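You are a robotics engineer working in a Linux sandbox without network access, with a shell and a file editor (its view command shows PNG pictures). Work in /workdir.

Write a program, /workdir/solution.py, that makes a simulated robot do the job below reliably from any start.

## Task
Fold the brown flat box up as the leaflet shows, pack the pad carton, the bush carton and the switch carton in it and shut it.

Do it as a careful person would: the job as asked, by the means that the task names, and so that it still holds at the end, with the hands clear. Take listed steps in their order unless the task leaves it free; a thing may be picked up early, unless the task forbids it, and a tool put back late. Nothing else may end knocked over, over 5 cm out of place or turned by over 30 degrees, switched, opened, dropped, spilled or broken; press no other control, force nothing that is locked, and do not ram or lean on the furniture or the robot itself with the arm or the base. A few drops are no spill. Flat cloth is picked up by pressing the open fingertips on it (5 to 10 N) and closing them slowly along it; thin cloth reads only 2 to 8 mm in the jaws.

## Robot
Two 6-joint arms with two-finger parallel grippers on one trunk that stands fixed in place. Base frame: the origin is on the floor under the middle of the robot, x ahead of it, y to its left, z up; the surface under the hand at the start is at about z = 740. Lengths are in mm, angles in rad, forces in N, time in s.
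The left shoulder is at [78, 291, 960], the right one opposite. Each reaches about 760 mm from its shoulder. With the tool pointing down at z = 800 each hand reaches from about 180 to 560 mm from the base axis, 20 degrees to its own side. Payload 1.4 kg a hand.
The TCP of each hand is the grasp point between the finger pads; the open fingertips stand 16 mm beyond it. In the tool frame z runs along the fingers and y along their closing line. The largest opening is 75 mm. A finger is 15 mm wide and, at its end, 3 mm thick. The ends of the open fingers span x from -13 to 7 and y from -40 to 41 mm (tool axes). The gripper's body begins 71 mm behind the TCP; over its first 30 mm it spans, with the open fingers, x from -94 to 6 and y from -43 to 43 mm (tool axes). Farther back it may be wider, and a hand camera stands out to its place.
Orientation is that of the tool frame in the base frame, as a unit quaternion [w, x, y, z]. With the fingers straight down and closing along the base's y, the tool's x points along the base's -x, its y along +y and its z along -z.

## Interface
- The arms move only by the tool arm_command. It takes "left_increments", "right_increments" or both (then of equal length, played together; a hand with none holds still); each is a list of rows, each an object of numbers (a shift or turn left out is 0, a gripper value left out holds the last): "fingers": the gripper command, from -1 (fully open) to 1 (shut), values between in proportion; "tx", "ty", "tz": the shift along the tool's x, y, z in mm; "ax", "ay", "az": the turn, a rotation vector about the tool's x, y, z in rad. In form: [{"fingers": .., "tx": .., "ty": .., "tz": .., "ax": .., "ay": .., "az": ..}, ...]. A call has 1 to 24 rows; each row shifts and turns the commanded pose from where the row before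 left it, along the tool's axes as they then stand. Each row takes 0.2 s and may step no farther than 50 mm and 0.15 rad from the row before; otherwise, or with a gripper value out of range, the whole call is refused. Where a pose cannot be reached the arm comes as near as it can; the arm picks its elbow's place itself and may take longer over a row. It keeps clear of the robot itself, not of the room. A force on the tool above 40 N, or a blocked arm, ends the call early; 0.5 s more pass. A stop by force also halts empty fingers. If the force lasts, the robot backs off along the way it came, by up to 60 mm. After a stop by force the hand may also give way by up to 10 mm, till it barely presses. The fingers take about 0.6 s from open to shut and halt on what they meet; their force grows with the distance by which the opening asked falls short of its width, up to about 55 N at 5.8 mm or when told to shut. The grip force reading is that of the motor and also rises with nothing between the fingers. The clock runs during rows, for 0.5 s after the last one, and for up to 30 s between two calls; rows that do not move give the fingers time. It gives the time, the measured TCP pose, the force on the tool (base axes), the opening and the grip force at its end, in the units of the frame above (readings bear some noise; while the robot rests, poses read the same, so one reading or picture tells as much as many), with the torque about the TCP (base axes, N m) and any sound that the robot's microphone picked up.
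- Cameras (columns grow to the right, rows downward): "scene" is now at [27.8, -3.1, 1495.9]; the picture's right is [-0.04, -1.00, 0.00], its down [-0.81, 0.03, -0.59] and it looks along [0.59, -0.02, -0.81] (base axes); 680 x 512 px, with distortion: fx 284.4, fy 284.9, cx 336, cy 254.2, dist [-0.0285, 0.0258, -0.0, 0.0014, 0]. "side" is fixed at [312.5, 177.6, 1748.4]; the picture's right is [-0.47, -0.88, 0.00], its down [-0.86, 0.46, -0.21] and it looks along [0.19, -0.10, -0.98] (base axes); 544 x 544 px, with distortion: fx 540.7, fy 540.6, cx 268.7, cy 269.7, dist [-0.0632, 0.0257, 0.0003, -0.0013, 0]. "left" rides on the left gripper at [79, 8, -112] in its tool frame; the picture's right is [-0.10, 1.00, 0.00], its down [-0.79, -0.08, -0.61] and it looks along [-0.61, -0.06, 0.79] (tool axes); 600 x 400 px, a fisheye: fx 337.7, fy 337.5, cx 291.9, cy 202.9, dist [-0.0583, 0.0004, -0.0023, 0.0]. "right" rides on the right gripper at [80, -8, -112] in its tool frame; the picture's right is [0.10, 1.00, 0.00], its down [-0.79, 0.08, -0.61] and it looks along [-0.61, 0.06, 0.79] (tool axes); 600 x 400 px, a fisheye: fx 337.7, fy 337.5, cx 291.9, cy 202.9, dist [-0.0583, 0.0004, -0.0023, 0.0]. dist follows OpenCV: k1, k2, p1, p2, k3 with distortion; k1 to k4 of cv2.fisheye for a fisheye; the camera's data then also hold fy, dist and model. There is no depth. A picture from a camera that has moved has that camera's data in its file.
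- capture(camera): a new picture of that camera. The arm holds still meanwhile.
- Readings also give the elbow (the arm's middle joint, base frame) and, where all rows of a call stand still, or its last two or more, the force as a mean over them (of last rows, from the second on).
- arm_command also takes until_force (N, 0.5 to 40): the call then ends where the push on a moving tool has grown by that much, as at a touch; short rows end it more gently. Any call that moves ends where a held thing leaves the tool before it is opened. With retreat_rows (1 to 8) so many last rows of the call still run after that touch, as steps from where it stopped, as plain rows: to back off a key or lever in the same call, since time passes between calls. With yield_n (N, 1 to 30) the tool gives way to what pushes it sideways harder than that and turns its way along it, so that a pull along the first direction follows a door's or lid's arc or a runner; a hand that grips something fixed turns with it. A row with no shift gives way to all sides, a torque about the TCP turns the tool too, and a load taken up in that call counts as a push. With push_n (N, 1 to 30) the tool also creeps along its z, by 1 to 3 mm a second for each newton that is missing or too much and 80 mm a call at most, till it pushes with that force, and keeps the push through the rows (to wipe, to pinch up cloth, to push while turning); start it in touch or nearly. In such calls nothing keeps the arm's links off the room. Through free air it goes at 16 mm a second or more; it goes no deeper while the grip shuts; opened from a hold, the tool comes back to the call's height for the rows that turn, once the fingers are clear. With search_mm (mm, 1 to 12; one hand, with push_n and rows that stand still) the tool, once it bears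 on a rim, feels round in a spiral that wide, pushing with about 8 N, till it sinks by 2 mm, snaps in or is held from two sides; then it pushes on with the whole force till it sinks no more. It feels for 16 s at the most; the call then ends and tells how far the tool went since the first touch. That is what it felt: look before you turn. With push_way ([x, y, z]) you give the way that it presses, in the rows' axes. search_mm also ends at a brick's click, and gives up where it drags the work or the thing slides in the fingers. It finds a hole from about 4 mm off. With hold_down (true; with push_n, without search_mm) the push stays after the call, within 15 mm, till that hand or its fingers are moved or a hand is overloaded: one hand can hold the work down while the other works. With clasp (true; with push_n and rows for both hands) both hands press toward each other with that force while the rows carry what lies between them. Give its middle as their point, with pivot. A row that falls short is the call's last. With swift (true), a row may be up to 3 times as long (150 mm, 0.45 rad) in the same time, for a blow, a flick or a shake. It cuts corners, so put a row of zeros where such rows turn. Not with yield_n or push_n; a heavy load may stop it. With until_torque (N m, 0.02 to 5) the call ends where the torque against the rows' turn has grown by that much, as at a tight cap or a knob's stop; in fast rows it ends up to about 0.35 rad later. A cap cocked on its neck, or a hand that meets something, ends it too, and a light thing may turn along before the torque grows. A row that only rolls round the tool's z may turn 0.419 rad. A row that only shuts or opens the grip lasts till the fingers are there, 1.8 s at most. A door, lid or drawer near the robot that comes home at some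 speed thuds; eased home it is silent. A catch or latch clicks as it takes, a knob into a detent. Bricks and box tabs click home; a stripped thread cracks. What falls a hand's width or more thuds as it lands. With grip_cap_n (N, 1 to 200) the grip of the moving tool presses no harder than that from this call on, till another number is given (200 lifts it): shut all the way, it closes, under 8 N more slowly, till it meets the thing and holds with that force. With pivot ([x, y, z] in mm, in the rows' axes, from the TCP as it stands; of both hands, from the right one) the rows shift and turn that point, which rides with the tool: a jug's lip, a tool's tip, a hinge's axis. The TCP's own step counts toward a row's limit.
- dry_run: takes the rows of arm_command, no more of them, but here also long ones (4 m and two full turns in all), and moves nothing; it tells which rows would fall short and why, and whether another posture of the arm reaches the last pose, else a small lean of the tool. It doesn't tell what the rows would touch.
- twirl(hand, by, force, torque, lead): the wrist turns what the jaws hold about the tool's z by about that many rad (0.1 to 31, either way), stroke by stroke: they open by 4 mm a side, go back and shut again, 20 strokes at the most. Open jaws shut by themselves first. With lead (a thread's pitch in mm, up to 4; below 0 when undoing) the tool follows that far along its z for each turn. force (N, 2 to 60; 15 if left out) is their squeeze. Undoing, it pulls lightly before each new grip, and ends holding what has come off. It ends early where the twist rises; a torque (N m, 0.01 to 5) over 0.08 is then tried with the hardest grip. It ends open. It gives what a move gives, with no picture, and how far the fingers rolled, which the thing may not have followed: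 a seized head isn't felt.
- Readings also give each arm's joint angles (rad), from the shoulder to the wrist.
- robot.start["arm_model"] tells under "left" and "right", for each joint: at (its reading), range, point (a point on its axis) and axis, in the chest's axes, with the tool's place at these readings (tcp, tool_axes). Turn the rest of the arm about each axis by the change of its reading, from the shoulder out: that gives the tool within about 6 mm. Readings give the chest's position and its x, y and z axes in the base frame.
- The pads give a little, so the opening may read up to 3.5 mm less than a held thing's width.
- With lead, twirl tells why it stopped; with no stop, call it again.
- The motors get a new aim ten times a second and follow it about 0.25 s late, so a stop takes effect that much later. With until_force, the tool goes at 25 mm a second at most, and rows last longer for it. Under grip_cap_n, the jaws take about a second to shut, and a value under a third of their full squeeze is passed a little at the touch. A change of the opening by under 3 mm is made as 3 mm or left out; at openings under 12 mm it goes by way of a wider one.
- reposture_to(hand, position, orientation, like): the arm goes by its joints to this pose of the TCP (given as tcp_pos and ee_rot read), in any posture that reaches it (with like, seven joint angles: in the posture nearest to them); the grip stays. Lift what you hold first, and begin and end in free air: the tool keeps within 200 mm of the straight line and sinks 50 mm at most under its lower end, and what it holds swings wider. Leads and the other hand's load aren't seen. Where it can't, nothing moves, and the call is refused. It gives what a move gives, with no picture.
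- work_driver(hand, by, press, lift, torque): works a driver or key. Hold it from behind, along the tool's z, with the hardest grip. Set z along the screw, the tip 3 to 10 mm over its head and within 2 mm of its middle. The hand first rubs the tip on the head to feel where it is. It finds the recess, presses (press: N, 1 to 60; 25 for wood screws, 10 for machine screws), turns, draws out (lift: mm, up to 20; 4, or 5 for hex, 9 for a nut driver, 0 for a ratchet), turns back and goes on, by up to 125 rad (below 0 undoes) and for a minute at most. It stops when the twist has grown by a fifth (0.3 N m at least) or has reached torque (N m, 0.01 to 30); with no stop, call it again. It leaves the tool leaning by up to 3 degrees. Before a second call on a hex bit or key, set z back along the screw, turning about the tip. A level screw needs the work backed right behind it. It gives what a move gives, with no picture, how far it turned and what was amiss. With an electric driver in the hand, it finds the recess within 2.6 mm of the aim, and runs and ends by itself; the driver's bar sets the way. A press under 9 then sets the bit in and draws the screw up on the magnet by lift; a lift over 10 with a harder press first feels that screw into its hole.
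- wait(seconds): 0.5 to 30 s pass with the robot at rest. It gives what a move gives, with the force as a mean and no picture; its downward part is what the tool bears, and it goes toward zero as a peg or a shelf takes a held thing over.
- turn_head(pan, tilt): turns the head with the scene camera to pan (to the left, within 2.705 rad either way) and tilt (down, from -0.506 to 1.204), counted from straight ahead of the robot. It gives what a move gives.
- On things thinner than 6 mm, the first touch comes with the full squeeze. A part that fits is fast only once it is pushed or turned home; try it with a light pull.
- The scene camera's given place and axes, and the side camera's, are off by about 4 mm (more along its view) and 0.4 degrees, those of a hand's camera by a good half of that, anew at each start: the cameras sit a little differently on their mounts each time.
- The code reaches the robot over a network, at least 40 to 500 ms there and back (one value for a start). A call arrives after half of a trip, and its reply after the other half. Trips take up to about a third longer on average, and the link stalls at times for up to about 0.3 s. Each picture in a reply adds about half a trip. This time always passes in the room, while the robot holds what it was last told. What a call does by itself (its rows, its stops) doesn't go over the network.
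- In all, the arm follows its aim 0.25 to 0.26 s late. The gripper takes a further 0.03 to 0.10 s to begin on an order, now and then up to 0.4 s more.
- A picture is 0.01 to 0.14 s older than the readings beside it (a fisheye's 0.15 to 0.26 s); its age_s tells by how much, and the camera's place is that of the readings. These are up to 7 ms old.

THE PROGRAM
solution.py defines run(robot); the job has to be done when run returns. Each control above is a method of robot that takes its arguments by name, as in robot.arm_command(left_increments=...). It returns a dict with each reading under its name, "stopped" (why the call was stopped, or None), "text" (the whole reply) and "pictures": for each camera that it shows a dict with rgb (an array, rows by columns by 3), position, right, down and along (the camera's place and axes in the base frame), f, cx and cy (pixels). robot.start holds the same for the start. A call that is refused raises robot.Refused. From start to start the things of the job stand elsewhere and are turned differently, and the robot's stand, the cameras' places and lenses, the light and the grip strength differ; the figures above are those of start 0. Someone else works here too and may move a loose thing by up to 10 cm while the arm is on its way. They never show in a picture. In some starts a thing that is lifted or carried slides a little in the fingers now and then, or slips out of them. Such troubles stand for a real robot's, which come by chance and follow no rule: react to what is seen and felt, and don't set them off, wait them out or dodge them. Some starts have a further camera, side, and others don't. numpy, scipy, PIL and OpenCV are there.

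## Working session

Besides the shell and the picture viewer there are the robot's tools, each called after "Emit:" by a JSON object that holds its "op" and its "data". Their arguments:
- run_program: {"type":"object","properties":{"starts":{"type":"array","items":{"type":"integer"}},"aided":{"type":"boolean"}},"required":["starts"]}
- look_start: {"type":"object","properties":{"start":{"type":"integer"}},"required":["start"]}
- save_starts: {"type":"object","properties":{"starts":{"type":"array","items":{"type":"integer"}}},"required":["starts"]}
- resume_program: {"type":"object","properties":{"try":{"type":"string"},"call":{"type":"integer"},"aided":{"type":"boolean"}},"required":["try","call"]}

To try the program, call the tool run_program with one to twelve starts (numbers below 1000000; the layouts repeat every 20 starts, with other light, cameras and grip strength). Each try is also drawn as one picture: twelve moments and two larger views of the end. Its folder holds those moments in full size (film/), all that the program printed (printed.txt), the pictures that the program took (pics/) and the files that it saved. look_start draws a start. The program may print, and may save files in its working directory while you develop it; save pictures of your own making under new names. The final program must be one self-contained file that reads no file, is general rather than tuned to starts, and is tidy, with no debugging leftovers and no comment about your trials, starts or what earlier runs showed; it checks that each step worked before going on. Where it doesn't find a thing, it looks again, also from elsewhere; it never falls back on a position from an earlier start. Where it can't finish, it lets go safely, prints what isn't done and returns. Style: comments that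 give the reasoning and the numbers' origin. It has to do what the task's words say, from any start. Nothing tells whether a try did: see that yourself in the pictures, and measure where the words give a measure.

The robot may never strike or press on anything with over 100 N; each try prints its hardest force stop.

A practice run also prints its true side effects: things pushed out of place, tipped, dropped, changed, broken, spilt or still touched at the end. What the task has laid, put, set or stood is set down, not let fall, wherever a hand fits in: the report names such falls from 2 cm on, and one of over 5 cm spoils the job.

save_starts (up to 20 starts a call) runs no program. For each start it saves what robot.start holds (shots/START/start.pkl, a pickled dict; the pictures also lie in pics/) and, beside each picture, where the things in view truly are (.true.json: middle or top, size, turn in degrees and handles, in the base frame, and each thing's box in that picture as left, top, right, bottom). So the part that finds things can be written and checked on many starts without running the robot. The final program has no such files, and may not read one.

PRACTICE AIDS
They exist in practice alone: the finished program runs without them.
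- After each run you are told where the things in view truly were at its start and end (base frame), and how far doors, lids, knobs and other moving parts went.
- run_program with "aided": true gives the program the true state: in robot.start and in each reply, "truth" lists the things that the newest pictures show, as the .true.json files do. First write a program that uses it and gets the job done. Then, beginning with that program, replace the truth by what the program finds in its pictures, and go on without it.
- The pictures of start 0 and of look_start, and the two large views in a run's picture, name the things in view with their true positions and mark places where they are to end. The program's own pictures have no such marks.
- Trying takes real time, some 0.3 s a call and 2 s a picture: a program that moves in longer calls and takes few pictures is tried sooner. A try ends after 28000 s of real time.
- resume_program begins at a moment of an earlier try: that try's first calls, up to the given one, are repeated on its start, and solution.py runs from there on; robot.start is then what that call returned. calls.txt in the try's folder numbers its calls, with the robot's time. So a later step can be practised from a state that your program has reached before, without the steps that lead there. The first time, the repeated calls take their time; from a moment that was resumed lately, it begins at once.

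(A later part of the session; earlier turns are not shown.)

```bash
cd /workdir; cat src/h_moves.py
```

```text
# ---------------------------------------------------------------- ways of working the card
#
# A crease bends like a spring up to 17 degrees and yields under a steady torque from there on.
# Let go, it keeps about 0.6 of what it was bent beyond those 17, and 5 to 8 degrees more if it was
# held for ten seconds. So a panel that is to stand square has to be folded almost flat.

YIELD_TORQUE = 100.0  # N mm, for a side or the front wall


def springback(top):
    """The angle at which a crease comes to rest after it was folded to top."""
    return 0.585 * (top - 17)


class Crease:
    """One of the base's creases, seen from its end. Angles: 0 lies flat outward, 90 is upright."""

    def __init__(self, cell, x, y, out):
        self.cell, self.spot, self.outward = cell, (x, y, CARD / 2), out

    @property
    def hinge(self):
        return self.cell.at(*self.spot)

    def way(self, angle=0.0):
        return lean(self.cell.way(*self.outward), UP, angle)

    def plane(self, out, up):
        return self.way() * out + UP * up

    def at(self, radius, angle):
        """A point on the panel's outer face."""
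        return self.hinge + radius * self.way(angle) - CARD / 2 * self.way(angle + 90)

    def polar(self, point):
        """The radius and the panel's angle at which its outer face touches a point."""
        out, up = (point - self.hinge) @ self.way(), (point - self.hinge)[2]
        radius = np.hypot(out, up)
        return radius, (np.arctan2(up, out) / DEG + 90) % 360 - 90 + CARD / 2 / radius / DEG

    def hand(self, slant, camera=-AHEAD, pitch=0.0):
        """Tool axes that close across the crease, the hand leaning outward by slant."""
        return hand_axes(self.way(270 - slant), camera - self.way() * (self.way() @ camera), pitch)

    def fingertip(self, axes, opening, outer=True):
        """The inner edge of the outer or the inner finger's end, in the tool's axes."""
        return TIP + (0, np.sign(axes[:, 1] @ self.way()) * (1 if outer else -1) * opening / 2, 0)

    def pad_corner(self, axes, opening):
        """The lowest point of the outer finger's pad."""
        return self.fingertip(axes, opening) + (lowest_corner(axes, 0)[0] if abs(axes[2, 0]) > 0.05 else 1, 0, 1)


class Sweep:
    """Leads a fingertip round a crease.

    The arm gives by several mm a newton, so what the tip lags tells how much force was missing,
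    and that is added for the next step.
    """

    def __init__(self, cell, arm, crease, axes, point, extra=0.0):
        self.cell, self.arm, self.crease, self.axes, self.point = cell, arm, crease, axes, point
        self.extra = vec(extra, 0)  # along the arc and along the crease
        self.along, self.aside = np.cross(UP, crease.way()), 0.0

    def step(self, at, force=None, speed=120, opening=None):
        return Step(at, self.axes, self.point, opening, force, speed)

    def reached(self):
        return self.crease.polar(self.arm.where(self.point))

    def keep_track(self):
        """Stays at the place along the crease where the finger is, as sliding on would cost grip."""
        self.aside = (self.arm.where(self.point) - self.crease.hinge) @ self.along

    def to(self, angle, at, force, gain):
        ways, at = np.array([self.crease.way(angle + 90), self.along]), at + self.aside * self.along
        self.cell.go(self.arm, self.step(at, force + self.extra @ ways))
        lag = ways @ (at - self.arm.where(self.point))
        self.extra = self.extra + gain * lag / [self.arm.give(way, self.point) for way in ways]
        return lag[0]


class Hold:
    """A hand that hovers over the card, and then presses it onto the bench with its fingertips."""

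    def __init__(self, cell, arm, spot, axes, opening, height=CARD):
        self.cell, self.arm, self.spot, self.height = cell, arm, spot, height
        self.pose = Step(ZERO, axes, lowest_corner(axes, 0) * (1, 0, 1), opening)
        cell.go(arm, arm.off(self.step(), -90 * axes[:, 2]), self.step(8))

    def step(self, height=0.0, **changes):
        return replace(self.pose, at=self.cell.at(*self.spot, self.height + height), **changes)

    def press(self, force, sideways=ZERO):
        self.cell.go(self.arm, self.step(speed=30), self.step(force=sideways - UP * force, speed=60))

    def leave(self):
        self.cell.go(self.arm, self.step(speed=60), self.step(15, speed=60),
                     self.arm.off(self.step(), -90 * self.pose.axes[:, 2]))


def stance(cell, heading, pitch):
    """Axes of an upright hand whose camera is so many degrees round from straight ahead."""
    return hand_axes(-UP, rot(UP * cell.mirror * heading * DEG) @ AHEAD, pitch)


def lowest_corner(axes, opening):
    corners = np.array([(x, y * (opening / 2 + wall), 16)
                        for x in (-5, 7) for wall in (0, 2.5) for y in (1, -1)])
    return corners[(corners @ axes[2]).argmin()]


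def touch_bench(cell, arm, step, opening):
    """Sets a fingertip on the bench, whose height is known, and so corrects the arm's own."""
    cell.go(arm, replace(step, at=step.at + UP * 4, speed=40),
            replace(step, at=step.at - UP * 2, force=-UP * 2, speed=20))
    corner, errors = lowest_corner(step.axes, opening), arm.errors(arm.joints)
    row = (errors[:3] - skew(arm.pose()[1] @ corner) @ errors[3:])[2:]
    height = arm.where(corner)[2] - TABLE + 0.05 * arm.felt[2]
    cell.belief.measure(ARMS[arm.name], row, row @ cell.belief.mean[ARMS[arm.name]] - height, 0.4)


def flick(cell, crease, axes, opening, width, push, angles, hold):
    """Lifts a flat panel, which no finger gets under, by the friction of a pad on its cut edge.

    The fingertip slides along the bench against the edge, pushes toward the crease and takes the
    edge up through the angles. Gives the angle that the panel has sprung back to.
    """
    arm, out = cell.front, crease.way()
    corner, point = lowest_corner(axes, opening), crease.pad_corner(axes, opening)
    step = Sweep(cell, arm, crease, axes, point).step

    def edge(beyond=0.0, height=0.0):
        return crease.at(width + beyond, 0) + UP * ((point - corner) @ axes[2] + height)

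    def lift(push, angles, rest):
        def force(angle):
            bend = YIELD_TORQUE * min(angle / 17, 1) / width
            return bend * crease.way(angle + 90) - push * crease.way(angle)

        sweep = Sweep(cell, arm, crease, axes, point, 1)
        cell.go(arm, step(edge(), -out * min(push, 5) - UP * 3, 20), step(edge(0, -2), -out * 4 - UP * 5, 20),
                step(edge(), -out * push - UP * 2, 20))
        sweep.keep_track()
        for angle in angles:
            for _ in range(3):
                lag = sweep.to(angle, crease.at(width, angle), force(angle), (0.8, 0.4))
                if sweep.reached()[0] < width - 9:  # off the edge, the finger springs in over the card
                    cell.go(arm, step(arm.where(point) + UP * 40))
                    return False
                if lag < min(3 if angle == angles[-1] else 7, 0.4 * width * angle * DEG):
                    break
        # Let go at once, the edge would snap off the pad. So it is led back down as the push eases.
        half = (angles[-1] + rest) / 2
        cell.go(arm, step(crease.at(width, half), 0.7 * force(half), 200),
                step(crease.at(width, rest), -0.3 * push * crease.way(rest), 200),
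                step(crease.at(width + 8, rest), speed=60))
        return True

    rest = springback(angles[-1]) - 1
    for _ in range(5):
        cell.go(arm, arm.off(step(edge(6), opening=opening), UP * 70), step(edge(6, 12)))
        cell.look(arm)
        touch_bench(cell, arm, step(edge(5)), opening)
        hold.press(17, out * max(push - 4, 0) / 2)
        # At first only the finger's corner bears on the cut face, and soon slides off it. But after
        # a nudge the crease's friction keeps the edge a millimetre up, where it lies on the pad.
        if lift(4, (2, 4.5), 3):
            cell.go(arm, step(edge(6, 3), speed=40), step(edge(5, -2), -UP * 2, 20))
            if lift(push, angles, rest):
                return rest
    raise Trouble("the edge keeps slipping off the finger")


def roll_over(cell, arm, name, root, out, along, radius, top, seconds, pitches=(0,)):
    """Takes an ear or a wing between the fingers and folds it to top by rolling the hand.

    root is the point of the crease that the fingertips are level with, out the way from there into
    the flat panel and along the way on along the crease, toward the hand.
    """
    def frame():
        shift, axes = cell.belief.shape().frames[PANELS[name][0]]
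        return shift + axes @ vec(*root, 0), axes @ vec(*out, 0), axes @ vec(*along, 0), axes[:, 2]

    def step(angle, opening, back=0.0, roll=None, speed=100):
        axes = hand_axes(-crease, side * lean(flat, inward, angle if roll is None else roll), pitch)
        return Step(centre + radius * lean(flat, inward, angle) + back * crease, axes, TIP, opening, None, speed)

    centre, flat, crease, inward = frame()
    start = cell.belief.angle(name)
    # The wrist may not roll all the way. It then starts part way round and the shutting jaws
    # bring the panel there.
    choices = []
    for side, pitch in itertools.product((1, -1), pitches):
        angles = list(itertools.takewhile(lambda angle: arm.margin(step(angle, 0).at, step(angle, 0).axes) > 0.14,
                                          range(top, int(start) - 10, -8)))
        if angles:
            choices.append((max(angles[-1], start, 0) + abs(pitch) / 2, max(angles[-1], start), side, pitch))
    if not choices:
        raise Trouble(f"the {arm.name} hand cannot roll over {name}")
    _, first, side, pitch = min(choices)
    middle, opening = (start + first) / 2, min(75, 46 + 0.7 * (first - start))
    cell.go(arm, arm.off(step(middle, opening, roll=first), crease * 70))
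    cell.look(arm)
    centre, flat, crease, inward = frame()
    cell.go(arm, step(middle, opening, roll=first, speed=80), step(first, 30, speed=40), *[step(first, 16)] * 2)
    cell.grip(arm, step(first, 0), 200, 1)
    cell.go(arm, *[step(angle, 0) for angle in np.linspace(first, top, 14)[1:]])
    cell.pause(seconds if start < 60 else 25)
    held, rest = arm.opening > 1, springback(top) + 2
    cell.go(arm, *[step(angle, 0) for angle in np.linspace(top, rest, 6)[1:]], *[step(rest, 30)] * 2,
            step(rest, 30, 30), arm.off(step(rest, 30), crease * 70))
    cell.belief.expect(name, 90, 5)
    cell.belief.shaken(5, 2)
    if not held:
        raise Trouble(f"{name} slipped out of the fingers")


def drag_spots(cell, goal):
    """For each arm a spot on the flat ends of the blank that it can press all the way to the goal."""
    def fits(arm, spot):
        ends = [drag_step(arm, place, spot).at for place in (cell.belief.mean[:3], goal)]
        return all(at[0] > max(cell.bench_edge + 15, 250) and 240 < np.linalg.norm((at - arm.foot)[:2]) < 530
                   for at in ends)

    # Far apart, the two fingers turn the blank best.
    lines = {cell.front: (-155, -100, -40), cell.back: (275, 225, 170)}
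    spots = {arm: next((spot[::-1] for spot in itertools.product(ys, (0, 40, -40, 70, -70))
                        if fits(arm, spot[::-1])), None) for arm, ys in lines.items()}
    return {arm: spot for arm, spot in spots.items() if spot}


def drag_step(arm, place, spot, shift=ZERO, **changes):
    at = vec(*place[:2], TABLE + CARD) + rot(UP * place[2]) @ vec(*spot, 0)
    tilt = np.clip((np.linalg.norm((at - arm.foot)[:2]) - 430) / 4.3, 0, 30)  # upright, it reaches 485 mm
    return Step(at + shift, arm.easy_axes(at, tilt, 30), **changes)


def drag(cell, goal):
    """Slides the blank under both hands' fingertips. Their pads grip it better than the bench does."""
    spots, press = drag_spots(cell, goal), -9 * UP
    if not spots:
        raise Trouble("the blank is out of reach")

    def each(steps):
        cell.move({arm: steps(arm) for arm in spots})

    def step(arm, share, shift=ZERO, **changes):
        return drag_step(arm, start + change * share, spots[arm], shift, **changes)

    start, change = cell.belief.mean[:3].copy(), 0
    each(lambda arm: [step(arm, 0, UP * 100, opening=0, speed=FAST)])
    cell.look(next(iter(spots)))
    start = cell.belief.mean[:3].copy()
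    change = np.r_[goal[:2] - start[:2], wrap(goal[2] - start[2])]
    each(lambda arm: [step(arm, 0, UP * 12), step(arm, 0, speed=30), step(arm, 0, force=press, speed=60)])
    landed = {arm: (arm.where() - step(arm, 0).at) * (1, 1, 0) for arm in spots}
    count = 1 + int(max(np.linalg.norm(step(arm, 1).at - step(arm, 0).at) for arm in spots) / 12)

    def pull(arm, share):
        """Too little for the bench's friction of 0.45, so that the blank never runs past its goal."""
        return 0.35 * 9 * unit(step(arm, share).at - step(arm, share - 1 / count).at + 1e-6)

    each(lambda arm: [step(arm, share, landed[arm], force=press + pull(arm, share), speed=70)
                      for share in np.arange(1, count + 1) / count])
    pulls = {arm: pull(arm, 1) for arm in spots}
    for _ in range(4):
        short = {arm: (step(arm, 1, landed[arm]).at - arm.where()) * (1, 1, 0) for arm in spots}
        if max(map(np.linalg.norm, short.values())) < 4:
            break
        pulls = {arm: pulls[arm] + short[arm] / 8 for arm in spots}  # the arms give 8 mm a newton
        each(lambda arm: [step(arm, 1, landed[arm], force=press + pulls[arm], speed=20)])
    end = {arm: (arm.where() - step(arm, 1).at) * (1, 1, 0) for arm in spots}
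    each(lambda arm: [step(arm, 1, end[arm], force=press), step(arm, 1, end[arm], speed=60),
                      step(arm, 1, end[arm] + UP * 15, speed=60), step(arm, 1, UP * 130)])
    cell.belief.mean[:3] = start + change
    cell.belief.shaken(10, 3)


def lies_at(cell, goal, shift, turn):
    place = cell.belief.mean[:3]
    return np.linalg.norm(place[:2] - goal[:2]) < shift and abs(wrap(place[2] - goal[2])) < turn * DEG


def bring(cell, goal):
    """Drags the blank till it lies within 10 mm and 3 degrees of the goal."""
    for _ in range(4):
        if lies_at(cell, goal, 10, 3):
            return
        drag(cell, goal)
        if not all([cell.sees_box(arm) for arm in cell.arms]):
            cell.park()
            cell.survey()
    if not lies_at(cell, goal, 15, 5):
        raise Trouble("the blank does not follow the fingers")
```

```bash
cd /workdir; cat src/i_fold.py
```

```text
# ---------------------------------------------------------------- folding the tray

# The least angles at which the creases have to rest. A side that leans out holds its ears up under
# the top, an ear that stands out jams the wall that is raised against it, and a wing lands on the
# side instead of going in behind it. The flap only needs a start.
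LEAST = {"side": 84, "ear": 84, "wing": 82, "flap": 55}


def is_folded(cell, crease):
    return cell.belief.angle(crease) >= LEAST[crease if crease in LEAST else crease[0]]


def check_creases(cell, creases, *groups):
    """Measures these groups of creases, or else these creases one by one, and checks the latter."""
    cell.inspect(*groups or [[crease] for crease in creases])
    for crease in creases:
        if not is_folded(cell, crease):
            raise Trouble(f"{crease} stands at {cell.belief.angle(crease):.0f} degrees")


def work_places(cell):
    """Where the flat blank lies for its far side, its near side, the ears and front, and the back.

    Both arms reach its middle at about 370. The far side has to stay clear of the leaflet, the
    near side's edge (152 from the middle) has to lie on the bench, and so has most of the base.
    """
    edge = cell.bench_edge
    return {"far": cell.place(max(335, edge + 75), 30), "near": cell.place(max(385, edge + 170), 30),
            "front": cell.place(368), "back": cell.place(385, 0, 15)}


def overfold_side(cell, sweep, start, top):
    """Takes a side from start up and over to top, holds it there and lets it come back upright."""
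    arm, crease = sweep.arm, sweep.crease
    depth = min(12, crease.at(51, start)[2] - TABLE - 1.5)

    def on_pad(angle):
        return crease.at(51, angle) + sweep.axes[:, 2] * np.interp(angle, (25, 70), (depth, 14))

    def push(angle):
        """The pad's friction lets its push on the edge point 25 degrees above level at the most."""
        rise = 25 - 0.4 * max(0, angle - 30)
        lever = np.interp(angle, (65, 80), (51, 45)) * np.sin((angle + rise) * DEG)
        return 0.9 * YIELD_TORQUE / lever * crease.way(180 - rise)

    cell.go(arm, sweep.step(on_pad(start) + crease.way() * 7, speed=60), sweep.step(on_pad(start), push(start), 40))
    for angle in (30, 48, 66, 84):
        if angle > start:
            sweep.to(angle, on_pad(angle), push(angle), (0.6, 0))
    radius = np.clip(sweep.reached()[0], 30, 38)

    def tip(angle, torque, turn=90):
        return crease.at(radius, angle), crease.way(angle + turn) * torque / radius

    for angle in (102, 120, 137):
        sweep.to(angle, *tip(angle, 0.95 * YIELD_TORQUE), (0.6, 0))
    # From 136 degrees on the ears meet the flat walls and bend back, which takes ever more torque.
    for torque in range(220, 660, 70):
        angle = max(angle + 0.7, sweep.reached()[1] + 1)
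        cell.go(arm, sweep.step(*tip(angle, torque, 100)))
        if sweep.reached()[1] > top:
            break
    cell.pause(12)
    cell.go(arm, sweep.step(*tip(angle, YIELD_TORQUE)),
            *[sweep.step(*tip(back, YIELD_TORQUE * max(0, back - 90) / 60), 100) for back in (135, 119, 103, 88, 72)],
            sweep.step(crease.at(35, 70) + crease.plane(5, 50)))


def fold_side(cell, which):
    """The back hand holds the base down in line with the push, and the front hand folds."""
    near, arm = which == "near", cell.front
    sx = cell.mirror if near else -cell.mirror
    name = ("side", sx)
    if is_folded(cell, name):
        return
    bring(cell, work_places(cell)[which])
    cell.park(arm)
    hold = Hold(cell, cell.back, (-40 * sx, 47), stance(cell, 95 if near else 110, 16), 50)
    crease = Crease(cell, 101.5 * sx, -28, (sx, 0))
    # Pitched, the hand's body stays on its own arm's side of the holding hand.
    axes, start = crease.hand(6, cell.way(0, -1), -30), cell.belief.angle(name)
    sweep = Sweep(cell, arm, crease, axes, crease.pad_corner(axes, 50), 0.5)
    if start < 9:
        # On the near side, an upright hand gives least under the push and the lift together.
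        spot, pitch = (15, 0) if near else (-25, -30)
        start = flick(cell, Crease(cell, 101.5 * sx, spot, (sx, 0)), crease.hand(6, cell.way(0, -1), pitch),
                      50, 50.9, 7, (10, 23, 38), hold)
        cell.go(arm, sweep.step(crease.at(60, start)))
    else:
        cell.go(arm, arm.off(sweep.step(crease.at(58, start), opening=50), UP * 70))
        cell.look(arm)
        hold.press(17, crease.way() * 2)
    overfold_side(cell, sweep, start, 148 if start < 60 else 152)
    hold.leave()
    cell.belief.expect(name, 87, 5)
    for sy in (1, -1):
        cell.belief.expect(("ear", sx, sy), -30, 15)
    cell.belief.shaken(5, 1)


def fold_ears(cell, sy):
    """Each arm folds the two ears at its own end, while the other holds the blank's other end."""
    arm = cell.back if sy > 0 else cell.front
    bring(cell, work_places(cell)["front"])
    cell.park(arm)
    hold = Hold(cell, cell.other(arm), (0, -160 if sy > 0 else 200), stance(cell, 180 + 80 * sy, 12), 70)
    hold.press(15)
    for sx in (cell.mirror, -cell.mirror):
        name = ("ear", sx, sy)
        if not is_folded(cell, name):
            roll_over(cell, arm, name, (131.5 * sx, 68 * sy), (0, sy), (sx, 0), 41, 166, 6, (0, -10, 10))
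    hold.leave()


# The front wall is rolled over the ears by the two fingers as a fork. Each row gives the hand's
# slant, the opening, and the force outward and upward that the creases then need.
# First the inner fingertip (at so many mm out and up from the crease) bends the inner wall down:
BEND = [(0, 84, 20, 4, -2, 0), (-10, 84, 25, 44, -3, -1), (-20, 75, 30, 46, -3, -3), (-24, 63, 35, 44, -1, -5),
        (-23, 52, 35, 38, 0, -8)]
# Then the hand rights itself about the outer fingertip, which keeps the front wall upright:
PIVOT = [(37, 45, -3, -7), (30, 42, -3, -6), (23, 39, -4, -5), (12, 34, -5, -4), (0, 29, -6, -3)]
# It leans on inward, which lifts the tabs over the floor as the inner fingertip brings them home:
TUCK = [(-8, 30, -5, -1), (-15, 32, -4, 0), (-15, 26, -4, 0), (-15, 21, -4, 0)]
# Last, in a light grip, righting the hand and pressing down draw the inner wall into its slots:
SEAT = [(-8, 13, -4, -3), (0, 10, -4, -6), (0, 10, -4, -12), (0, 10, -4, -18), (0, 10, -4, -24)]


def roll_front(cell, crease, start):
    """start is the angle of the strip's edge, or None where the top has been bent before."""
    def step(out, up, slant, opening, force_out=0.0, force_up=0.0, outer=False, depth=0.0):
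        axes = crease.hand(slant)
        point = crease.fingertip(axes, opening, outer) - UP * depth
        return Step(crease.hinge + crease.plane(out, up), axes, point, opening,
                    crease.plane(force_out, force_up), 60 if outer else 100)

    def lift(angle, force=0.0, gap=0.0):
        """The flat strip's edge lies on the back of the shut fingers, 22 mm above their end."""
        cos, sin = np.cos(angle * DEG), np.sin(angle * DEG)
        return step(106 * cos + 0.5 + gap, 106 * sin - 20.7, 20, 4, -force * sin, force * cos)

    def on_wall(angle, row, depth, gap=0.0):
        """The outer finger's pad on the front wall's top edge."""
        return step(51 * np.cos(angle * DEG) + CARD / 2 + gap, 51 * np.sin(angle * DEG) + 1.5, *row, True, depth)

    arm, wall = cell.front, cell.belief.angle("front")
    if start is None:
        cell.go(arm, arm.off(on_wall(wall, (25, 75, 0, 0), 12, 8), UP * 80), on_wall(wall, (25, 75, 0, 0), 12, 8),
                on_wall(max(wall, 65), (25, 75, -1.5, 0), 14), step(5, 35, 30, 75, -2, 0, True))
    else:
        cell.go(arm, step(112, 80, 10, 40), lift(start + 20, gap=30), lift(start, gap=10), lift(start),
                *[lift(*row) for row in ((35, 0.8), (50, 1.3), (65, 1.5), (80, 1.6)) if row[0] > start])
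    # One call for each row, as the fingers need the time to follow.
    for row in BEND[3 if start is None else 0:]:
        cell.go(arm, step(*row))
    for row in PIVOT:
        cell.go(arm, step(CARD / 2, 23, *row, outer=True))
    for row in TUCK:
        cell.go(arm, on_wall(90, row, 31))
    cell.grip(arm, on_wall(90, (-15, 17, -4, 0), 31), 35, 5)
    for number, row in enumerate(SEAT):
        if number < 2 or cell.clicks < 2:
            cell.go(arm, *[replace(on_wall(90, row, 31), opening=0)] * 2, grip_cap_n=10)
    cell.go(arm, replace(on_wall(90, (0, 10, -2, 0), 31), opening=0))
    cell.go(arm, *[on_wall(90, (0, 30, 0, 0), 31, 10)] * 2, step(11, 90, 0, 30, outer=True), grip_cap_n=200)


def fold_front(cell):
    if cell.clicks:
        return
    arm, crease = cell.front, Crease(cell, 0, -71.5, (0, -1))
    wall, bent = cell.belief.angle("front"), cell.belief.angle("top") + cell.belief.angle("inner")
    bring(cell, work_places(cell)["front"])
    hold = Hold(cell, cell.back, (0, 30), cell.back.easy_axes(cell.at(0, 30), 22, -62), 0)
    if wall + bent / 2 < 14:
        # Front wall, top and inner wall rise as one strip, as the innermost crease takes most torque.
        start = flick(cell, crease, crease.hand(6), 40, 105.5, 4, (6, 14, 24, 32, 40, 48, 55), hold) - 3
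    else:
        cell.look(cell.back)
        hold.press(16)
        start = wall + bent / 2 - 3 if bent < 35 else None
    roll_front(cell, crease, start)
    hold.leave()
    if cell.clicks:
        # The tabs click with the top 8 degrees short of level. A firm press seats them fully.
        top = Hold(cell, arm, (0, -66), hand_axes(-UP, cell.way(0, -1)), 0, 55)
        top.press(24)
        cell.pause(5)
        top.leave()


def check_front(cell):
    """The tabs click as they go home. Without that the wall springs back out."""
    if not cell.clicks:
        cell.inspect(STRIP)
        raise Trouble("the tabs have not clicked home")
    # Once home, they square the sides and the ears, too.
    for name in [*STRIP, ("side", 1), ("side", -1), ("ear", 1, -1), ("ear", -1, -1)]:
        cell.belief.expect(name, {"top": 85, "inner": 95}.get(name, 90), 0.5)
    cell.park()
    cell.survey()


# ---------------------------------------------------------------- folding the lid

class Handle:
    """The front hand holds the box by its doubled front wall, to move it and to hold it down."""

    def __init__(self, cell):
        self.cell, self.arm = cell, cell.front
        cell.go(self.arm, self.arm.off(self.step(opening=40), UP * 80))
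        cell.look(self.arm)
        cell.go(self.arm, self.step(speed=80))
        cell.grip(self.arm, self.step(), 25, 5)
        self.pose = self.step()

    def step(self, **changes):
        """Toward the far side, the hand leaves the near side to its camera and clears the plate."""
        cell = self.cell
        return Step(cell.at(-55 * cell.mirror, -67.9, 24), hand_axes(-UP, cell.way(cell.mirror, 0)), **changes)

    def moved(self, turn, pivot, shift=ZERO, **changes):
        return Step(pivot + turn @ (self.pose.at - pivot) + shift, turn @ self.pose.axes, **changes)

    def press(self):
        self.cell.go(self.arm, replace(self.pose, speed=30), replace(self.pose, force=-UP * 8, speed=60))

    def carry(self, goal):
        belief, middle = self.cell.belief, self.cell.at(0, 0)
        end = self.moved(rot(UP * wrap(goal[2] - belief.mean[2])), middle, vec(*goal[:2], TABLE) - middle)
        self.cell.go(self.arm, replace(self.pose, speed=60), replace(self.pose, at=self.pose.at + UP * 8, speed=60),
                     replace(end, at=end.at + UP * 8, speed=100))
        self.pose, belief.mean[:3] = end, goal
        belief.shaken(4, 2)
        self.press()
        if self.arm.opening < 5:
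            raise Trouble("the box slipped out of the fingers")

    def let_go(self):
        self.cell.go(self.arm, replace(self.pose, speed=60), *[replace(self.pose, opening=30)] * 2,
                     self.arm.off(self.pose, UP * 70))
        self.cell.belief.shaken(2, 1)


class Lid(Crease):
    """The back wall, the lid and its flap as a chain. Their angles all count from the level."""

    def __init__(self, cell):
        super().__init__(cell, 0, 71.5, (0, 1))

    def angles(self):
        return np.cumsum([self.cell.belief.angle(name) for name in ("back", "lid", "flap")])

    def expect(self, *angles):
        for name, angle in zip(("back", "lid", "flap"), np.diff(np.r_[0, angles])):
            self.cell.belief.expect(name, angle, 6)

    def along(self, back, lid, length=133.0):
        return self.hinge + 51 * self.way(back) + length * self.way(lid)

    def by_flap(self, back, lid, flap, opening=0, pull=0.0, lift=0.0, out=18.0, shift=ZERO):
        """The back hand on the flap. It comes from 28 degrees nearer, as its wrist needs that."""
        near = self.cell.way(self.cell.mirror, 0)
        return Step(self.along(back, lid) + out * self.way(flap) + shift,
                    hand_axes(-lean(self.way(flap), near, 28), near), TIP, opening,
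                    pull * self.way(lid) + lift * self.way(lid + 90), 100)

    def take_flap(self, *angles, shift=ZERO):
        arm = self.cell.back
        self.cell.go(arm, replace(self.by_flap(*angles, 70, out=90, shift=shift), speed=FAST),
                     self.by_flap(*angles, 70, shift=shift), self.by_flap(*angles, 20, shift=shift))
        self.cell.grip(arm, self.by_flap(*angles, shift=shift), 200, 1)

    def leave_flap(self, *angles):
        arm = self.cell.back
        held = arm.opening > 1
        self.cell.go(arm, self.by_flap(*angles), *[self.by_flap(*angles, 35)] * 2, self.by_flap(*angles, 35, out=80))
        self.expect(*angles)
        self.cell.look(arm)
        self.cell.park(arm)
        if not held:
            raise Trouble("the flap slipped out of the fingers")


def is_raised(cell):
    """From 50 degrees on, a hand can get at the lid's wings."""
    return Lid(cell).angles()[1] > 50


def tip_up_flap(cell, handle, lid):
    """Tips the box onto its front edge, which lifts the flap off the bench into the other hand."""
    pivot = cell.at(0, -73)

    def tipped(angle):
        turn = rot(cell.way(1, 0) * angle * DEG)
        return handle.moved(turn, pivot, speed=100), pivot + turn @ (lid.hinge - pivot) - lid.hinge

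    cell.go(cell.front, *[tipped(angle)[0] for angle in (0, 8, 16, 24, 32)])
    # Under their own weight the back wall and the lid sag by 4 and 2 degrees.
    lid.take_flap(28, 26, 31, shift=tipped(32)[1])
    cell.move({cell.front: [tipped(angle)[0] for angle in (24, 16, 8, 0)],
               cell.back: [lid.by_flap(28, 30, 31, shift=tipped(angle)[1]) for angle in (24, 16, 8, 0)]})
    handle.press()


def raise_back(cell):
    if is_raised(cell):
        return
    handle, lid, arm = Handle(cell), Lid(cell), cell.back
    handle.carry(work_places(cell)["back"])
    cell.sees_box()
    if lid.angles()[1] < 20:
        tip_up_flap(cell, handle, lid)
    else:
        lid.take_flap(*lid.angles())
    cell.go(arm, *[lid.by_flap(back, back + 9, back + 3, pull=1.5, lift=0.8) for back in (35, 48, 60, 72, 82, 90)])
    cell.pause(3)
    # With the lid kept upright, pushing it down swings the back wall out and so folds the lid's crease.
    cell.go(arm, *[lid.by_flap(back, 100, 94, pull=pull, lift=1)
                   for back, pull in ((75, 0), (60, -1), (45, -2.5), (28, -4))])
    cell.pause(3)
    cell.go(arm, lid.by_flap(33, 88, 88, pull=-2))
    lid.leave_flap(42, 68, 70)
    handle.let_go()


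def check_back(cell):
    cell.inspect(COVER, ["flap"])
    if not is_raised(cell):
        raise Trouble("the lid has not stayed up")


def fold_wings(cell):
    """The box is turned so that the back hand reaches each wing along its crease."""
    handle = Handle(cell)
    for sx, place in ((cell.mirror, cell.place(388, 98, -21)), (-cell.mirror, cell.place(380, 100, -33))):
        if not is_folded(cell, ("wing", sx)):
            handle.carry(place)
            roll_over(cell, cell.back, ("wing", sx), (97 * sx, 224), (sx, 0), (0, 1), 31, 168, 10)
            cell.belief.expect("flap", -6, 6)  # the rolling fingers brush it backward
    cell.park(cell.back)
    handle.carry(packing_place(cell))
    handle.let_go()


def fold_flap(cell):
    """The lid is lowered while the hand rolls the flap over, as the wrist cannot follow it otherwise."""
    handle, lid, arm = Handle(cell), Lid(cell), cell.back
    if not is_folded(cell, "flap"):
        handle.carry(cell.place(395, 0, 18))
        cell.sees_box()
        start, top = lid.angles(), vec(20, 32, 160)
        lid.take_flap(*start)
        cell.go(arm, *[lid.by_flap(*start + (top - start) * share, lift=-1.2 * share)
                       for share in np.arange(1, 9) / 8])
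        cell.pause(5)
        rest = vec(23, 44, 44 + springback(top[2] - top[1]) + 2)
        cell.go(arm, *[lid.by_flap(*angles) for angles in np.linspace(top, rest, 5)[1:]])
        lid.leave_flap(*rest)
    handle.carry(packing_place(cell))
    handle.let_go()


def packing_place(cell):
    """Within both arms' reach with upright hands, and wholly on the bench."""
    return cell.place(max(368, cell.bench_edge + 110))
```

```bash
cd /workdir; cat src/j_pack.py src/k_shut.py src/z_main.py
```

```text
# ---------------------------------------------------------------- the cartons

# The cartons' places along the box. Between them and to the walls is room for an opened finger.
SLOTS = {"pad": 0, "bush": -58, "switch": 58}


def locate(cell, name):
    """A carton's place and turn, from the head, else from the hands held over the bench."""
    for at in (PARKED, WIDE):
        cell.park(at=at)
        place = find_carton(cell.survey(), name)
        if place is not None:
            return place
    for arm, y in itertools.product(cell.arms, (450, 250)):
        cell.go(arm, arm.above(vec(380, y * arm.side, 960), opening=75))
        picture = cell.picture(arm)
        cell.belief.observe(picture)
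        cell.park(arm)
        place = find_carton(picture, name)
        if place is not None:
            return place
    raise Trouble(f"the {name} carton is not in view")


def plan_grasp(arm, name, place, goal, yaws, slants):
    """The least tilted hand that reaches a carton both at its place and, at one of the yaws, at goal.

    Gives the tool's axes at both. Beyond the pitches here the hand's body or camera meets the bench.
    """
    at, tilts = vec(*place[:2], TABLE + 4), itertools.product((0, -10, 10, -20, 20, -30, -40), slants)
    for pitch, slant in sorted(tilts, key=lambda tilt: abs(tilt[0]) + 2 * abs(tilt[1])):
        for sign in (1, -1):
            along = rot(UP * place[2]) @ AHEAD * sign
            axes = rot(along * slant * DEG) @ hand_axes(-UP, along, pitch)
            if arm.margin(at, axes) > 0.12:
                for yaw in yaws:
                    turned = rot(UP * (yaw - place[2])) @ axes
                    if arm.margin(goal, turned) > 0.12:
                        return axes, turned
    return None


def carry_carton(cell, arm, name, place, goal, yaws, height, slants=(0,)):
    """Takes a carton by its long faces and sets it down at goal, lifted by height on the way."""
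    width = CARTONS[name][1]
    # The hand looks from right above. If the carton is elsewhere by then, it follows and looks again.
    for _ in range(4):
        grasp = plan_grasp(arm, name, place, goal, yaws, slants)
        if grasp is None:
            raise Trouble(f"the {name} carton is out of reach")
        take = Step(vec(*place[:2], TABLE + 4), grasp[0], opening=75)
        cell.go(arm, arm.off(take, UP * 130), arm.off(take, UP * 60))
        picture = cell.picture(arm)
        cell.belief.observe(picture)
        before, place = place, find_carton(picture, name, place)
        if place is None:
            raise Trouble(f"the {name} carton is not under the hand")
        turn = wrap(2 * (place[2] - before[2])) / 2
        place[2] = before[2] + turn
        if np.linalg.norm(place[:2] - before[:2]) < 25 and abs(turn) < 15 * DEG:
            break
    take = Step(vec(*place[:2], TABLE + 4), rot(UP * turn) @ grasp[0], speed=60)
    put = Step(goal + UP * 4.5, grasp[1], speed=60)
    cell.go(arm, arm.off(take, UP * 28, opening=min(75, width + 30), speed=150), take)
    cell.grip(arm, take, 20, width - 8)
    cell.go(arm, arm.off(take, UP * 15, speed=60), arm.off(take, UP * height, speed=150),
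            arm.off(put, UP * height, speed=180), arm.off(put, UP * min(height, 55), speed=150))
    if arm.opening < width - 8:
        raise Trouble(f"the {name} carton slipped out of the fingers")
    cell.go(arm, replace(put, at=put.at + UP * 6), replace(put, force=-UP, speed=20))
    cell.go(arm, *[replace(put, opening=width + 10)] * 3, arm.off(put, UP * 60, speed=80), arm.off(put, UP * 200))


def nearer_arm(cell, place):
    return cell.left if place[1] > 0 else cell.right


def slot(cell, name):
    """Where a carton goes in the box, and the two yaws at which it lies across the box there."""
    yaw = cell.belief.mean[2]
    return cell.at(SLOTS[name] * cell.mirror, 3, CARD), (yaw + 90 * DEG, yaw - 90 * DEG)


def set_aside(cell, name, place, taken):
    """Moves a carton to the nearest free bench that an upright hand reaches well."""
    arm = nearer_arm(cell, place)
    cell.park(at=WIDE)
    view = View(cell.survey(), TABLE)
    way = np.linalg.norm(view.places - place[:2], axis=-1)
    bench = cv2.morphologyEx((view.bench | view.card | (way < 60)).astype("u1"), cv2.MORPH_CLOSE, np.ones((3, 3)))
    clear = cv2.distanceTransform(bench, cv2.DIST_L2, 5) * view.step
    apart = cv2.distanceTransform(1 - view.mask(taken), cv2.DIST_L2, 5) * view.step
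    reach = np.linalg.norm(view.places - arm.foot[:2], axis=-1)
    # Room is worth far more than a short way. With 60 mm of bench and 80 to other things it is enough.
    room = np.minimum(np.minimum(clear - 60, apart - 80), 0)
    merit = np.where((reach > 250) & (reach < 450), 20 * room - way, -np.inf)
    goal = vec(*view.places[np.unravel_index(merit.argmax(), merit.shape)], TABLE)
    yaws = place[2] + vec(0, 30, -30, 60, -60) * DEG
    carry_carton(cell, arm, name, place, goal, yaws, 35, (0, 8, -8, 16, -16, 24, -24))
    cell.park(arm)
    return goal


def outline_at(place):
    return [vec(*place[:2], TABLE) + np.c_[outline, np.zeros(len(outline))] @ rot(UP * place[2]).T
            for _, outline in OUTLINES]


def clear_bench(cell):
    """Sets those cartons aside that lie within 65 mm of the blank's ways."""
    stops = [cell.belief.mean[:3], *work_places(cell).values()]
    ways = [np.vstack(outline_at(a) + outline_at(b)) for a, b in zip(stops, stops[1:])]
    hulls = [cv2.convexHull(way[:, :2].astype("f4")) for way in ways]
    cell.park(at=WIDE)
    picture = cell.survey()
    places = {name: find_carton(picture, name) for name in CARTONS}
    places = {name: locate(cell, name) if place is None else place for name, place in places.items()}
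    for name, place in places.items():
        if max(cv2.pointPolygonTest(hull, place[:2].tolist(), True) for hull in hulls) > -65:
            others = [footprint(other, places[other]) for other in places if other != name]
            places[name] = set_aside(cell, name, place, ways + others)


def footprint(name, place):
    corners = np.array([(x, y, 0) for x in (-0.5, 0.5) for y in (-0.5, 0.5)]) * CARTONS[name]
    return corners @ rot(UP * place[2]).T + (*place[:2], TABLE)


def is_packed(cell, name, place):
    """Whether the carton lies within the walls, with 8 mm to the sides, where the wings go in."""
    corners = (footprint(name, place) - cell.at(0, 0)) @ rot(UP * cell.belief.mean[2])
    return bool((np.abs(corners[:, :2]) < (90, 58)).all())


def pack(cell, name):
    place = locate(cell, name)
    if is_packed(cell, name, place):
        return
    arm = nearer_arm(cell, place)
    # A slanted hand would hold the carton tilted, so one that lies too far out is first fetched in.
    if plan_grasp(arm, name, place, *slot(cell, name), (0,)) is None:
        picture = cell.survey()
        others = [(other, find_carton(picture, other)) for other in CARTONS if other != name]
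        set_aside(cell, name, place, cell.belief.shape().panels() + [footprint(*o) for o in others if o[1] is not None])
        place = locate(cell, name)
    # The front arm only has to clear the 54 mm wall, the back arm the open lid.
    top = max(corners[:, 2].max() for corners in cell.belief.shape().panels()) - TABLE
    carry_carton(cell, arm, name, place, *slot(cell, name), 70 if arm is cell.front else top + 15)


def check_packed(cell, name):
    if not is_packed(cell, name, locate(cell, name)):
        raise Trouble(f"the {name} carton does not lie in its place")


# ---------------------------------------------------------------- shutting the lid

class Shutting(Lid):
    """The two hands' poses while the lid is shut.

    The back wall springs outward. Unless it stands square while the wings go in, they catch on its
    ears. So one finger of the back hand holds it there while the other one leads the lid.
    """

    SPAN = 68.0  # between those two fingertips

    def __init__(self, cell):
        super().__init__(cell)
        self.height, self.push = 38.0, 0.6

    def on_lid(self, back, lid, push=0.0, gap=0.0):
        """The back hand's inner fingertip on the lid. The outer one stays 16 mm off the bench."""
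        axes, normal = self.hand(60), self.way(lid + 90)
        at = self.along(back, lid, 46) - (CARD + gap) * normal
        opening = np.clip((at[2] - TABLE - 16) / np.sin(60 * DEG), 0, self.SPAN)
        return Step(at, axes, self.fingertip(axes, opening, False), opening, push * normal, 100)

    def on_both(self, lid, push=0.0, inward=0.0):
        """Its outer fingertip on the back wall, and the hand slanted till the inner one meets the lid."""
        outer, normal = self.at(self.height, 90) + self.way(), self.way(lid + 90)
        depth = (self.along(90, lid, 0) - outer) @ normal - CARD
        axes = self.hand(180 - lid - np.arcsin(depth / self.SPAN) / DEG)
        return Step(outer, axes, self.fingertip(axes, self.SPAN), self.SPAN,
                    push * normal - inward * self.way(), 60)

    def feel_wall(self):
        """The outer fingertip tells where the box has slid to. It stays as high as it has landed."""
        arm = self.cell.back
        lag = arm.where(arm.step.point) - arm.step.at
        self.cell.belief.mean[:2] += self.way()[:2] * np.clip(lag @ self.way(), -10, 10)
        self.height = np.clip(self.height + lag[2], 28, 48)

    def fence(self, y, z, slant, force=0.0):
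        """The front hand's shut fingers, which keep the light box from sliding away."""
        return Step(self.cell.at(0, y, z), self.hand(-slant), TIP, 0, force * self.way(), 80)

    def on_end(self, lid, flap, push=0.0, inward=0.0, gap=0.0, fork=None, speed=60):
        """The front hand's upper fingertip on the lid's end and its lower one on the flap.

        fork gives the hand's slant and opening instead, where the lower finger is to stay off.
        """
        normal = self.way(lid + 90)
        upper = self.along(89, lid, 111) - (CARD / 2 + gap) * normal
        span = upper - (self.along(89, lid) + 25 * self.way(lid + flap) - CARD / 2 * self.way(lid + flap + 90))
        slant, opening = fork or (np.arctan2(span[2], span @ self.way()) / DEG, np.linalg.norm(span))
        axes = self.hand(-slant)
        return Step(upper, axes, self.fingertip(axes, opening), opening, push * normal + inward * self.way(), speed)

    def both(self, back, front):
        self.cell.move({self.cell.back: [back], self.cell.front: [front]})

    def lead_end(self, lid, flap, inward, fork=None):
        """Brings the lid to an angle, pressing as hard as that takes. Gives the mm that it lags."""
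        arm, normal = self.cell.front, self.way(lid + 90)
        for _ in range(4):
            step = self.on_end(lid, flap, self.push, inward, fork=fork, speed=40)
            self.both(self.on_both(138, 0, inward + 0.5), step)
            lag = (step.at - arm.where(step.point)) @ normal
            if -4 < lag < 2.5:
                break
            self.push = np.clip(self.push + 0.7 * lag / arm.give(normal, step.point), 0, 4)
        return lag


def swing_lid(cell, lid):
    """The back hand brings the lid over to about 155 degrees, while the front hand is its fence."""
    start = lid.angles()[:2]
    rows = [row for row in ((*start, 0), (44, 72, 0.6), (60, 92, 0.9), (74, 108, 1.2)) if start[1] <= row[1] < 110]

    def first(out, up):
        step = lid.on_lid(*rows[0], gap=22) if rows else lid.on_both(126)
        return replace(step, at=step.at + lid.plane(out + 25 * (not rows), up), speed=150)

    lid.both(replace(first(130, 100), axes=lid.hand(35), speed=FAST), replace(lid.fence(-110, 100, 30), speed=FAST))
    cell.look(cell.front)
    lid.both(first(70, 20), lid.fence(-95, 70, 30))
    lid.both(first(0, 0), lid.fence(-76, 25, 38))
    for row in rows:
        lid.both(lid.on_lid(*row), lid.fence(-75, 25, 38, row[-1]))
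    # Arm and wrist give a little, which leaves the lid 4 degrees behind these angles.
    for angle, push in ((126, 0.7), (126, 0.7), (137, 1.2), (148, 1.5), (155, 1.7), (159, 1.7)):
        lid.both(lid.on_both(angle, push, 2), lid.fence(-75, 25, 38, 2.7))
        lid.feel_wall()
    # From here on the wings hook the back wall. A push straight down no longer moves the box.
    lid.both(lid.on_both(159, 1.7, -0.2), lid.fence(-76, 25, 38))


def tuck_flap(cell, lid):
    """At 158 degrees the flap's edge is just above the front wall. It is bent in behind it and led down."""
    cell.go(cell.front, lid.fence(-90, 30, 38), replace(lid.fence(-125, 110, 25), speed=150),
            lid.on_end(150, 70, gap=25, fork=(20, 60), speed=150), lid.on_end(156, 70, fork=(20, 60)))
    lid.lead_end(158, 72, 0, (20, 50))
    lid.lead_end(158, 85, 1.5)
    for flap in (106, 116):
        lid.lead_end(158, flap, 3.5)
        lid.lead_end(162, flap, 3.5)
        # Caught on the wall's top, the flap stops the lid at 162 degrees, 8 mm short of this.
        if lid.lead_end(166, flap - 3, 3.5) < 5:
            return
        lid.push = 0.6
    raise Trouble("the flap does not go in behind the front wall")


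def shut_lid(cell):
    if is_shut(cell):
        return
    front, back, lid = cell.front, cell.back, Shutting(cell)
    cell.park()
    cell.survey()
    swing_lid(cell, lid)
    tuck_flap(cell, lid)
    # Pressed harder, the lid goes down as fast as the lower finger makes way.
    lid.both(lid.on_both(138, 0, 3), lid.on_end(167, 100, 3, 3))
    lid.both(lid.on_both(138, 0, 2), lid.on_end(170, 90, 3, 1.5, fork=(15, 36)))
    lid.push = 2.5
    if lid.lead_end(175, 90, 0, (0, 50)) > 10:
        raise Trouble("the lid does not go down")
    cell.go(front, *[lid.on_end(180, 90, push, fork=(0, 50), speed=30) for push in (4, 10)])
    cell.pause(5)
    cell.go(back, lid.on_both(138), back.off(lid.on_both(138), lid.plane(50, 90)))
    cell.go(front, *[lid.on_end(180, 90, gap=gap, fork=(0, 50), speed=speed)
                     for gap, speed in ((0, 30), (10, 10), (130, 100))])
    lid.expect(88, 178, 266)


def is_shut(cell):
    back, lid = Lid(cell).angles()[:2]
    return back > 80 and lid > 173


def check_shut(cell):
    cell.inspect(COVER)
    if not is_shut(cell):
        raise Trouble(f"the lid stands {180 - Lid(cell).angles()[1]:.0f} degrees open")


# ---------------------------------------------------------------- the job

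# Places of the left hand, with tilt and roll, that all show the blank and spread over the joints'
# working ranges, so that the arm's errors can be told apart.
SIGHTS = [(260, 130, 880, 0, 0), (330, 170, 830, 15, 80), (400, 40, 820, 20, -30), (300, -60, 830, 20, -90),
          (430, 110, 800, 0, 90), (300, 60, 790, 10, 30), (380, 200, 800, -10, 0)]


def find_blank(cell):
    cell.read(cell.robot.turn_head(pan=0, tilt=0.95))
    cell.restart()
    cell.park(at=WIDE, opening=75)
    cell.bench_edge = find_bench_edge(cell.survey())
    cell.mirror = 1 if np.cos(cell.belief.mean[2]) < 0 else -1


def calibrate(cell, arm):
    fits = 0
    for x, y, z, tilt, roll in SIGHTS:
        at = vec(x, y * arm.side + cell.belief.mean[1] / 2, z)
        cell.go(arm, arm.above(at, tilt, roll, 75))
        fits += cell.sees_box(arm)
    cell.park(arm)
    if fits < 4:
        raise Trouble(f"the {arm.name} hand does not see the blank")


def job(cell):
    """The steps in the leaflet's order: what, how it is done, and how it is checked."""
    yield "find the blank", lambda: find_blank(cell), cell.survey
    for arm in cell.arms:
        yield f"calibrate the {arm.name} arm", lambda: calibrate(cell, arm), cell.survey
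    yield "make room", lambda: clear_bench(cell), cell.survey
    for which, sx in (("far", -cell.mirror), ("near", cell.mirror)):
        yield (f"fold up the {which} side", lambda: fold_side(cell, which),
               lambda: check_creases(cell, [("side", sx)], [("side", sx)], [("ear", sx, 1)], [("ear", sx, -1)]))
    for which, sy in (("front", -1), ("back", 1)):
        yield (f"fold in the {which} ears", lambda: fold_ears(cell, sy),
               lambda: check_creases(cell, [("ear", 1, sy), ("ear", -1, sy)]))
    yield "roll the front wall over", lambda: fold_front(cell), lambda: check_front(cell)
    yield "fold up the back", lambda: raise_back(cell), lambda: check_back(cell)
    yield "fold in the wings", lambda: fold_wings(cell), lambda: check_creases(cell, [("wing", 1), ("wing", -1)])
    yield "fold in the flap", lambda: fold_flap(cell), lambda: check_creases(cell, ["flap"])
    for name in CARTONS:
        yield f"pack the {name} carton", lambda: pack(cell, name), lambda: check_packed(cell, name)
    yield "shut the lid", lambda: shut_lid(cell), lambda: check_shut(cell)


def attempt(cell, what, work, check):
    """Tries a step up to four times. Each try leaves out what the last check found done."""
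    for _ in range(4):
        done = True
        for part in (work, check):
            try:
                part()
            except (Trouble, cell.robot.Refused) as trouble:
                print(f"{what}: {trouble}")
                done = False
                with suppress(Trouble, cell.robot.Refused):
                    cell.back_off()
        if done:
            return True
    return False


def run(robot):
    cell = Cell(robot)
    steps = job(cell)
    for what, work, check in steps:
        if not attempt(cell, what, work, check):
            print("Not done:", ", ".join([what] + [step[0] for step in steps]))
            return
    print("The box is folded, packed and shut.")
```

```bash
cd /workdir; cat dev/H.py dev/use.sh dev/sum.sh dev/last.sh build.sh; cat /tmp/e.py
```

```text
# harness for the final source: logs truth against belief, checkpoints each step, resumes
SRC='/workdir/src'
exec(open('/workdir/dev/h.py').read())
def caller():
    f=sys._getframe(2); n=[]
    while f and len(n)<1:
        if f.f_code.co_name not in('go','move','_mv','each','both','grip','park','<lambda>','fit','look','<listcomp>','to','_ft'): n.append('%s:%d'%(f.f_code.co_name,f.f_lineno))
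        f=f.f_back
    return n[0]
def errs(c):
    r=c.robot; t=r.T.get('brown flat box'); o=''
    if t and 'brown flat box' in r.fresh: o='dbox %s %.1f'%(c.belief.mean[:2]-t['centre'][:2],wrap(c.belief.mean[2]-t['yaw']*DEG)/DEG)
    return o+''.join(' %s:%.0f/%.0f'%(nm(k),c.belief.angle(k),v) for k,v in r.angles().items() if abs(c.belief.angle(k)-v)>2.5)
def things(c):
    r=c.robot; o=''; seen=vars(r).setdefault('cs',{})
    for n in CARTONS:
        t=r.T.get(n+' carton')
        if t:
            v=np.r_[t['centre'],t['yaw'],t.get('tilt',0)]
            if n not in seen or np.abs(seen[n]-v).max()>3: seen[n]=v; o+=' %s%s'%(n,v.round().astype(int).tolist())
    return o
_move,_obs,_attempt,_find,_scan=Cell.move,Belief.observe,attempt,find_carton,Belief.scan
def _mv(c,paths,*a,**k):
    try: _move(c,paths,*a,**k)
    finally:
        B=rot(UP*c.belief.mean[2]); o=''
        for arm,st in paths.items():
            s=st[-1]; e=(arm.where(TIP if s.point is None else s.point)-s.at)@B
            o+=' %s e%s o%.0f F%s'%('fb'[arm is c.back],e.round().astype(int).tolist(),arm.opening,(arm.felt@B).round().astype(int).tolist())
        LOG(caller()+o.replace(', ',','),c.robot.say()+things(c))
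def _ft(b,pic,*a):
    r=_obs(b,pic,*a); LOG('   fit p%d'%CELL.robot.pics,r,errs(CELL)); return r
def _sc(b,pic,ranges):
    _scan(b,pic,ranges); LOG('   scan',{nm(k):(round(b.angle(k)),CELL.robot.T.get('brown flat box '+{v:n for n,v in SHORT.items()}[k],{}).get('now')) for k in ranges})
def find_carton(pic,name,*a,**k):
    p=_find(pic,name,*a,**k); t=CELL.robot.T.get(name+' carton')
    LOG('   find',name,None if p is None else '%s %.0f'%(p[:2]-t['centre'][:2],wrap(2*(p[2]-t['yaw']*DEG))/2/DEG) if t else p); return p
_pic=Cell.picture
def _p(c,arm=None):
    r=c.robot; r.pics=r.n+1; p=_pic(c,arm); d={k:v for k,v in vars(p).items() if k not in('light','brown','hidden','rgb')}
    pickle.dump(dict(pic=d,png=cv2.imencode('.png',p.rgb[...,::-1])[1],belief=plain(c.belief),angles={k:r.T['brown flat box '+n].get('now',0) for n,k in SHORT.items() if 'brown flat box '+n in r.T},box=r.box(),index=c.index,T={n:r.T.get(n+' carton') for n in CARTONS}),open('p%03d.pkl'%r.n,'wb'))
    return p
if 'Off' not in globals(): Cell.move,Belief.observe,Belief.scan,Cell.picture=_mv,_ft,_sc,_p
_sights=Cell.sights
def _si(c,creases):
    pics=_sights(c,creases); r=c.robot
    pickle.dump(dict(pics=[{k:v for k,v in vars(p).items() if k not in('light','brown','hidden')} for p in pics],belief=plain(c.belief),creases=creases,angles={k:r.T['brown flat box '+n].get('now',0) for n,k in SHORT.items() if 'brown flat box '+n in r.T},box=r.box(),index=c.index),open('sight%03d.pkl'%r.n,'wb'))
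    return pics
if 'Off' not in globals(): Cell.sights=_si
def key(rep): return '%.1f_%d'%(rep['t'],round(1000*sum(rep['left_joint angles']+rep['right_joint angles'])))
def run(robot):
    global CELL,print
    import builtins,traceback
    def print(*a): LOG('PRINT',*a); builtins.print(*a)
    spy=Spy(robot); spy.pics=0; first=0; spy.t=0
    if globals().get('FROM'):
        CELL=c=restore(spy,FROM); first=c.index; LOG('from',FROM)
        vars(c).update({k:v for k,v in vars(Cell(Spy(type('R',(),dict(start=pickle.load(open('/workdir/shots/13/start.pkl','rb')),Refused=0))))).items() if k not in vars(c)})
    else: CELL=c=Cell(spy)
    t0=time.time()
    try:
        for i,(what,work,doubts) in enumerate(job(c)):
            if i<first: continue
            c.index=i; LOG('==',i,what,'call',spy.n,'t',spy.t,'real %.0f'%(time.time()-t0))
            if i: checkpoint(c,'ck%d'%i)
            if i==globals().get('STOP'): return
            if not attempt(c,what,work,doubts): LOG('FAILED',what); c.back_off(); break
        c.picture(); spy.told={}; spy.lb=''; spy.cs={}; LOG('END',spy.say(),things(c),'t',spy.t,'real %.0f'%(time.time()-t0))
    except Exception: LOG('CRASH',traceback.format_exc()[-900:])
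def checkpoint(c,name):
    pickle.dump(dict(n=c.robot.n,cell=plain(c),refs={},belief=plain(c.belief),left=plain(c.left),right=plain(c.right)),open(name+'.pkl','wb'))
# usage: use.sh [run-number step [stop]] : sets solution.py to the harness, resuming at that step
cd /workdir
if [ -n "$1" ] && [ "$1" != "-" ]; then d=$(basename runs/$1*); echo "FROM='$d/ck$2'; STOP=${3:-None}" > solution.py; echo $d; grep "^== $2 " runs/$d/log.txt; else echo "STOP=${2:-None}" > solution.py; fi
echo "exec(open('/workdir/dev/H.py').read())" >> solution.py
# usage: sum.sh n : summary of the last n runs
for d in $(ls -d /workdir/runs/* | tail -${1:-1}); do echo "$(basename $d)"; grep -E "^(PRINT|FAILED|END|CRASH|[A-Za-z]*Error)|   ! " $d/log.txt | grep -v "click" | cut -c1-${W:-230}; done
d=$(ls -d /workdir/runs/* | tail -1); echo $d; cut -c1-${W:-170} $d/log.txt
cat /workdir/src/*.py > /workdir/solution.py
def sub(p,a,b,n=1):
    s=open(p).read(); assert s.count(a)>=1,(p,a); open(p,'w').write(s.replace(a,b) if n==0 else s.replace(a,b,n))
def cut(p,a,b,new):
    s=open(p).read(); i=s.index(a); j=s.index(b,i) if b else len(s); open(p,'w').write(s[:i]+new+s[j:])
```

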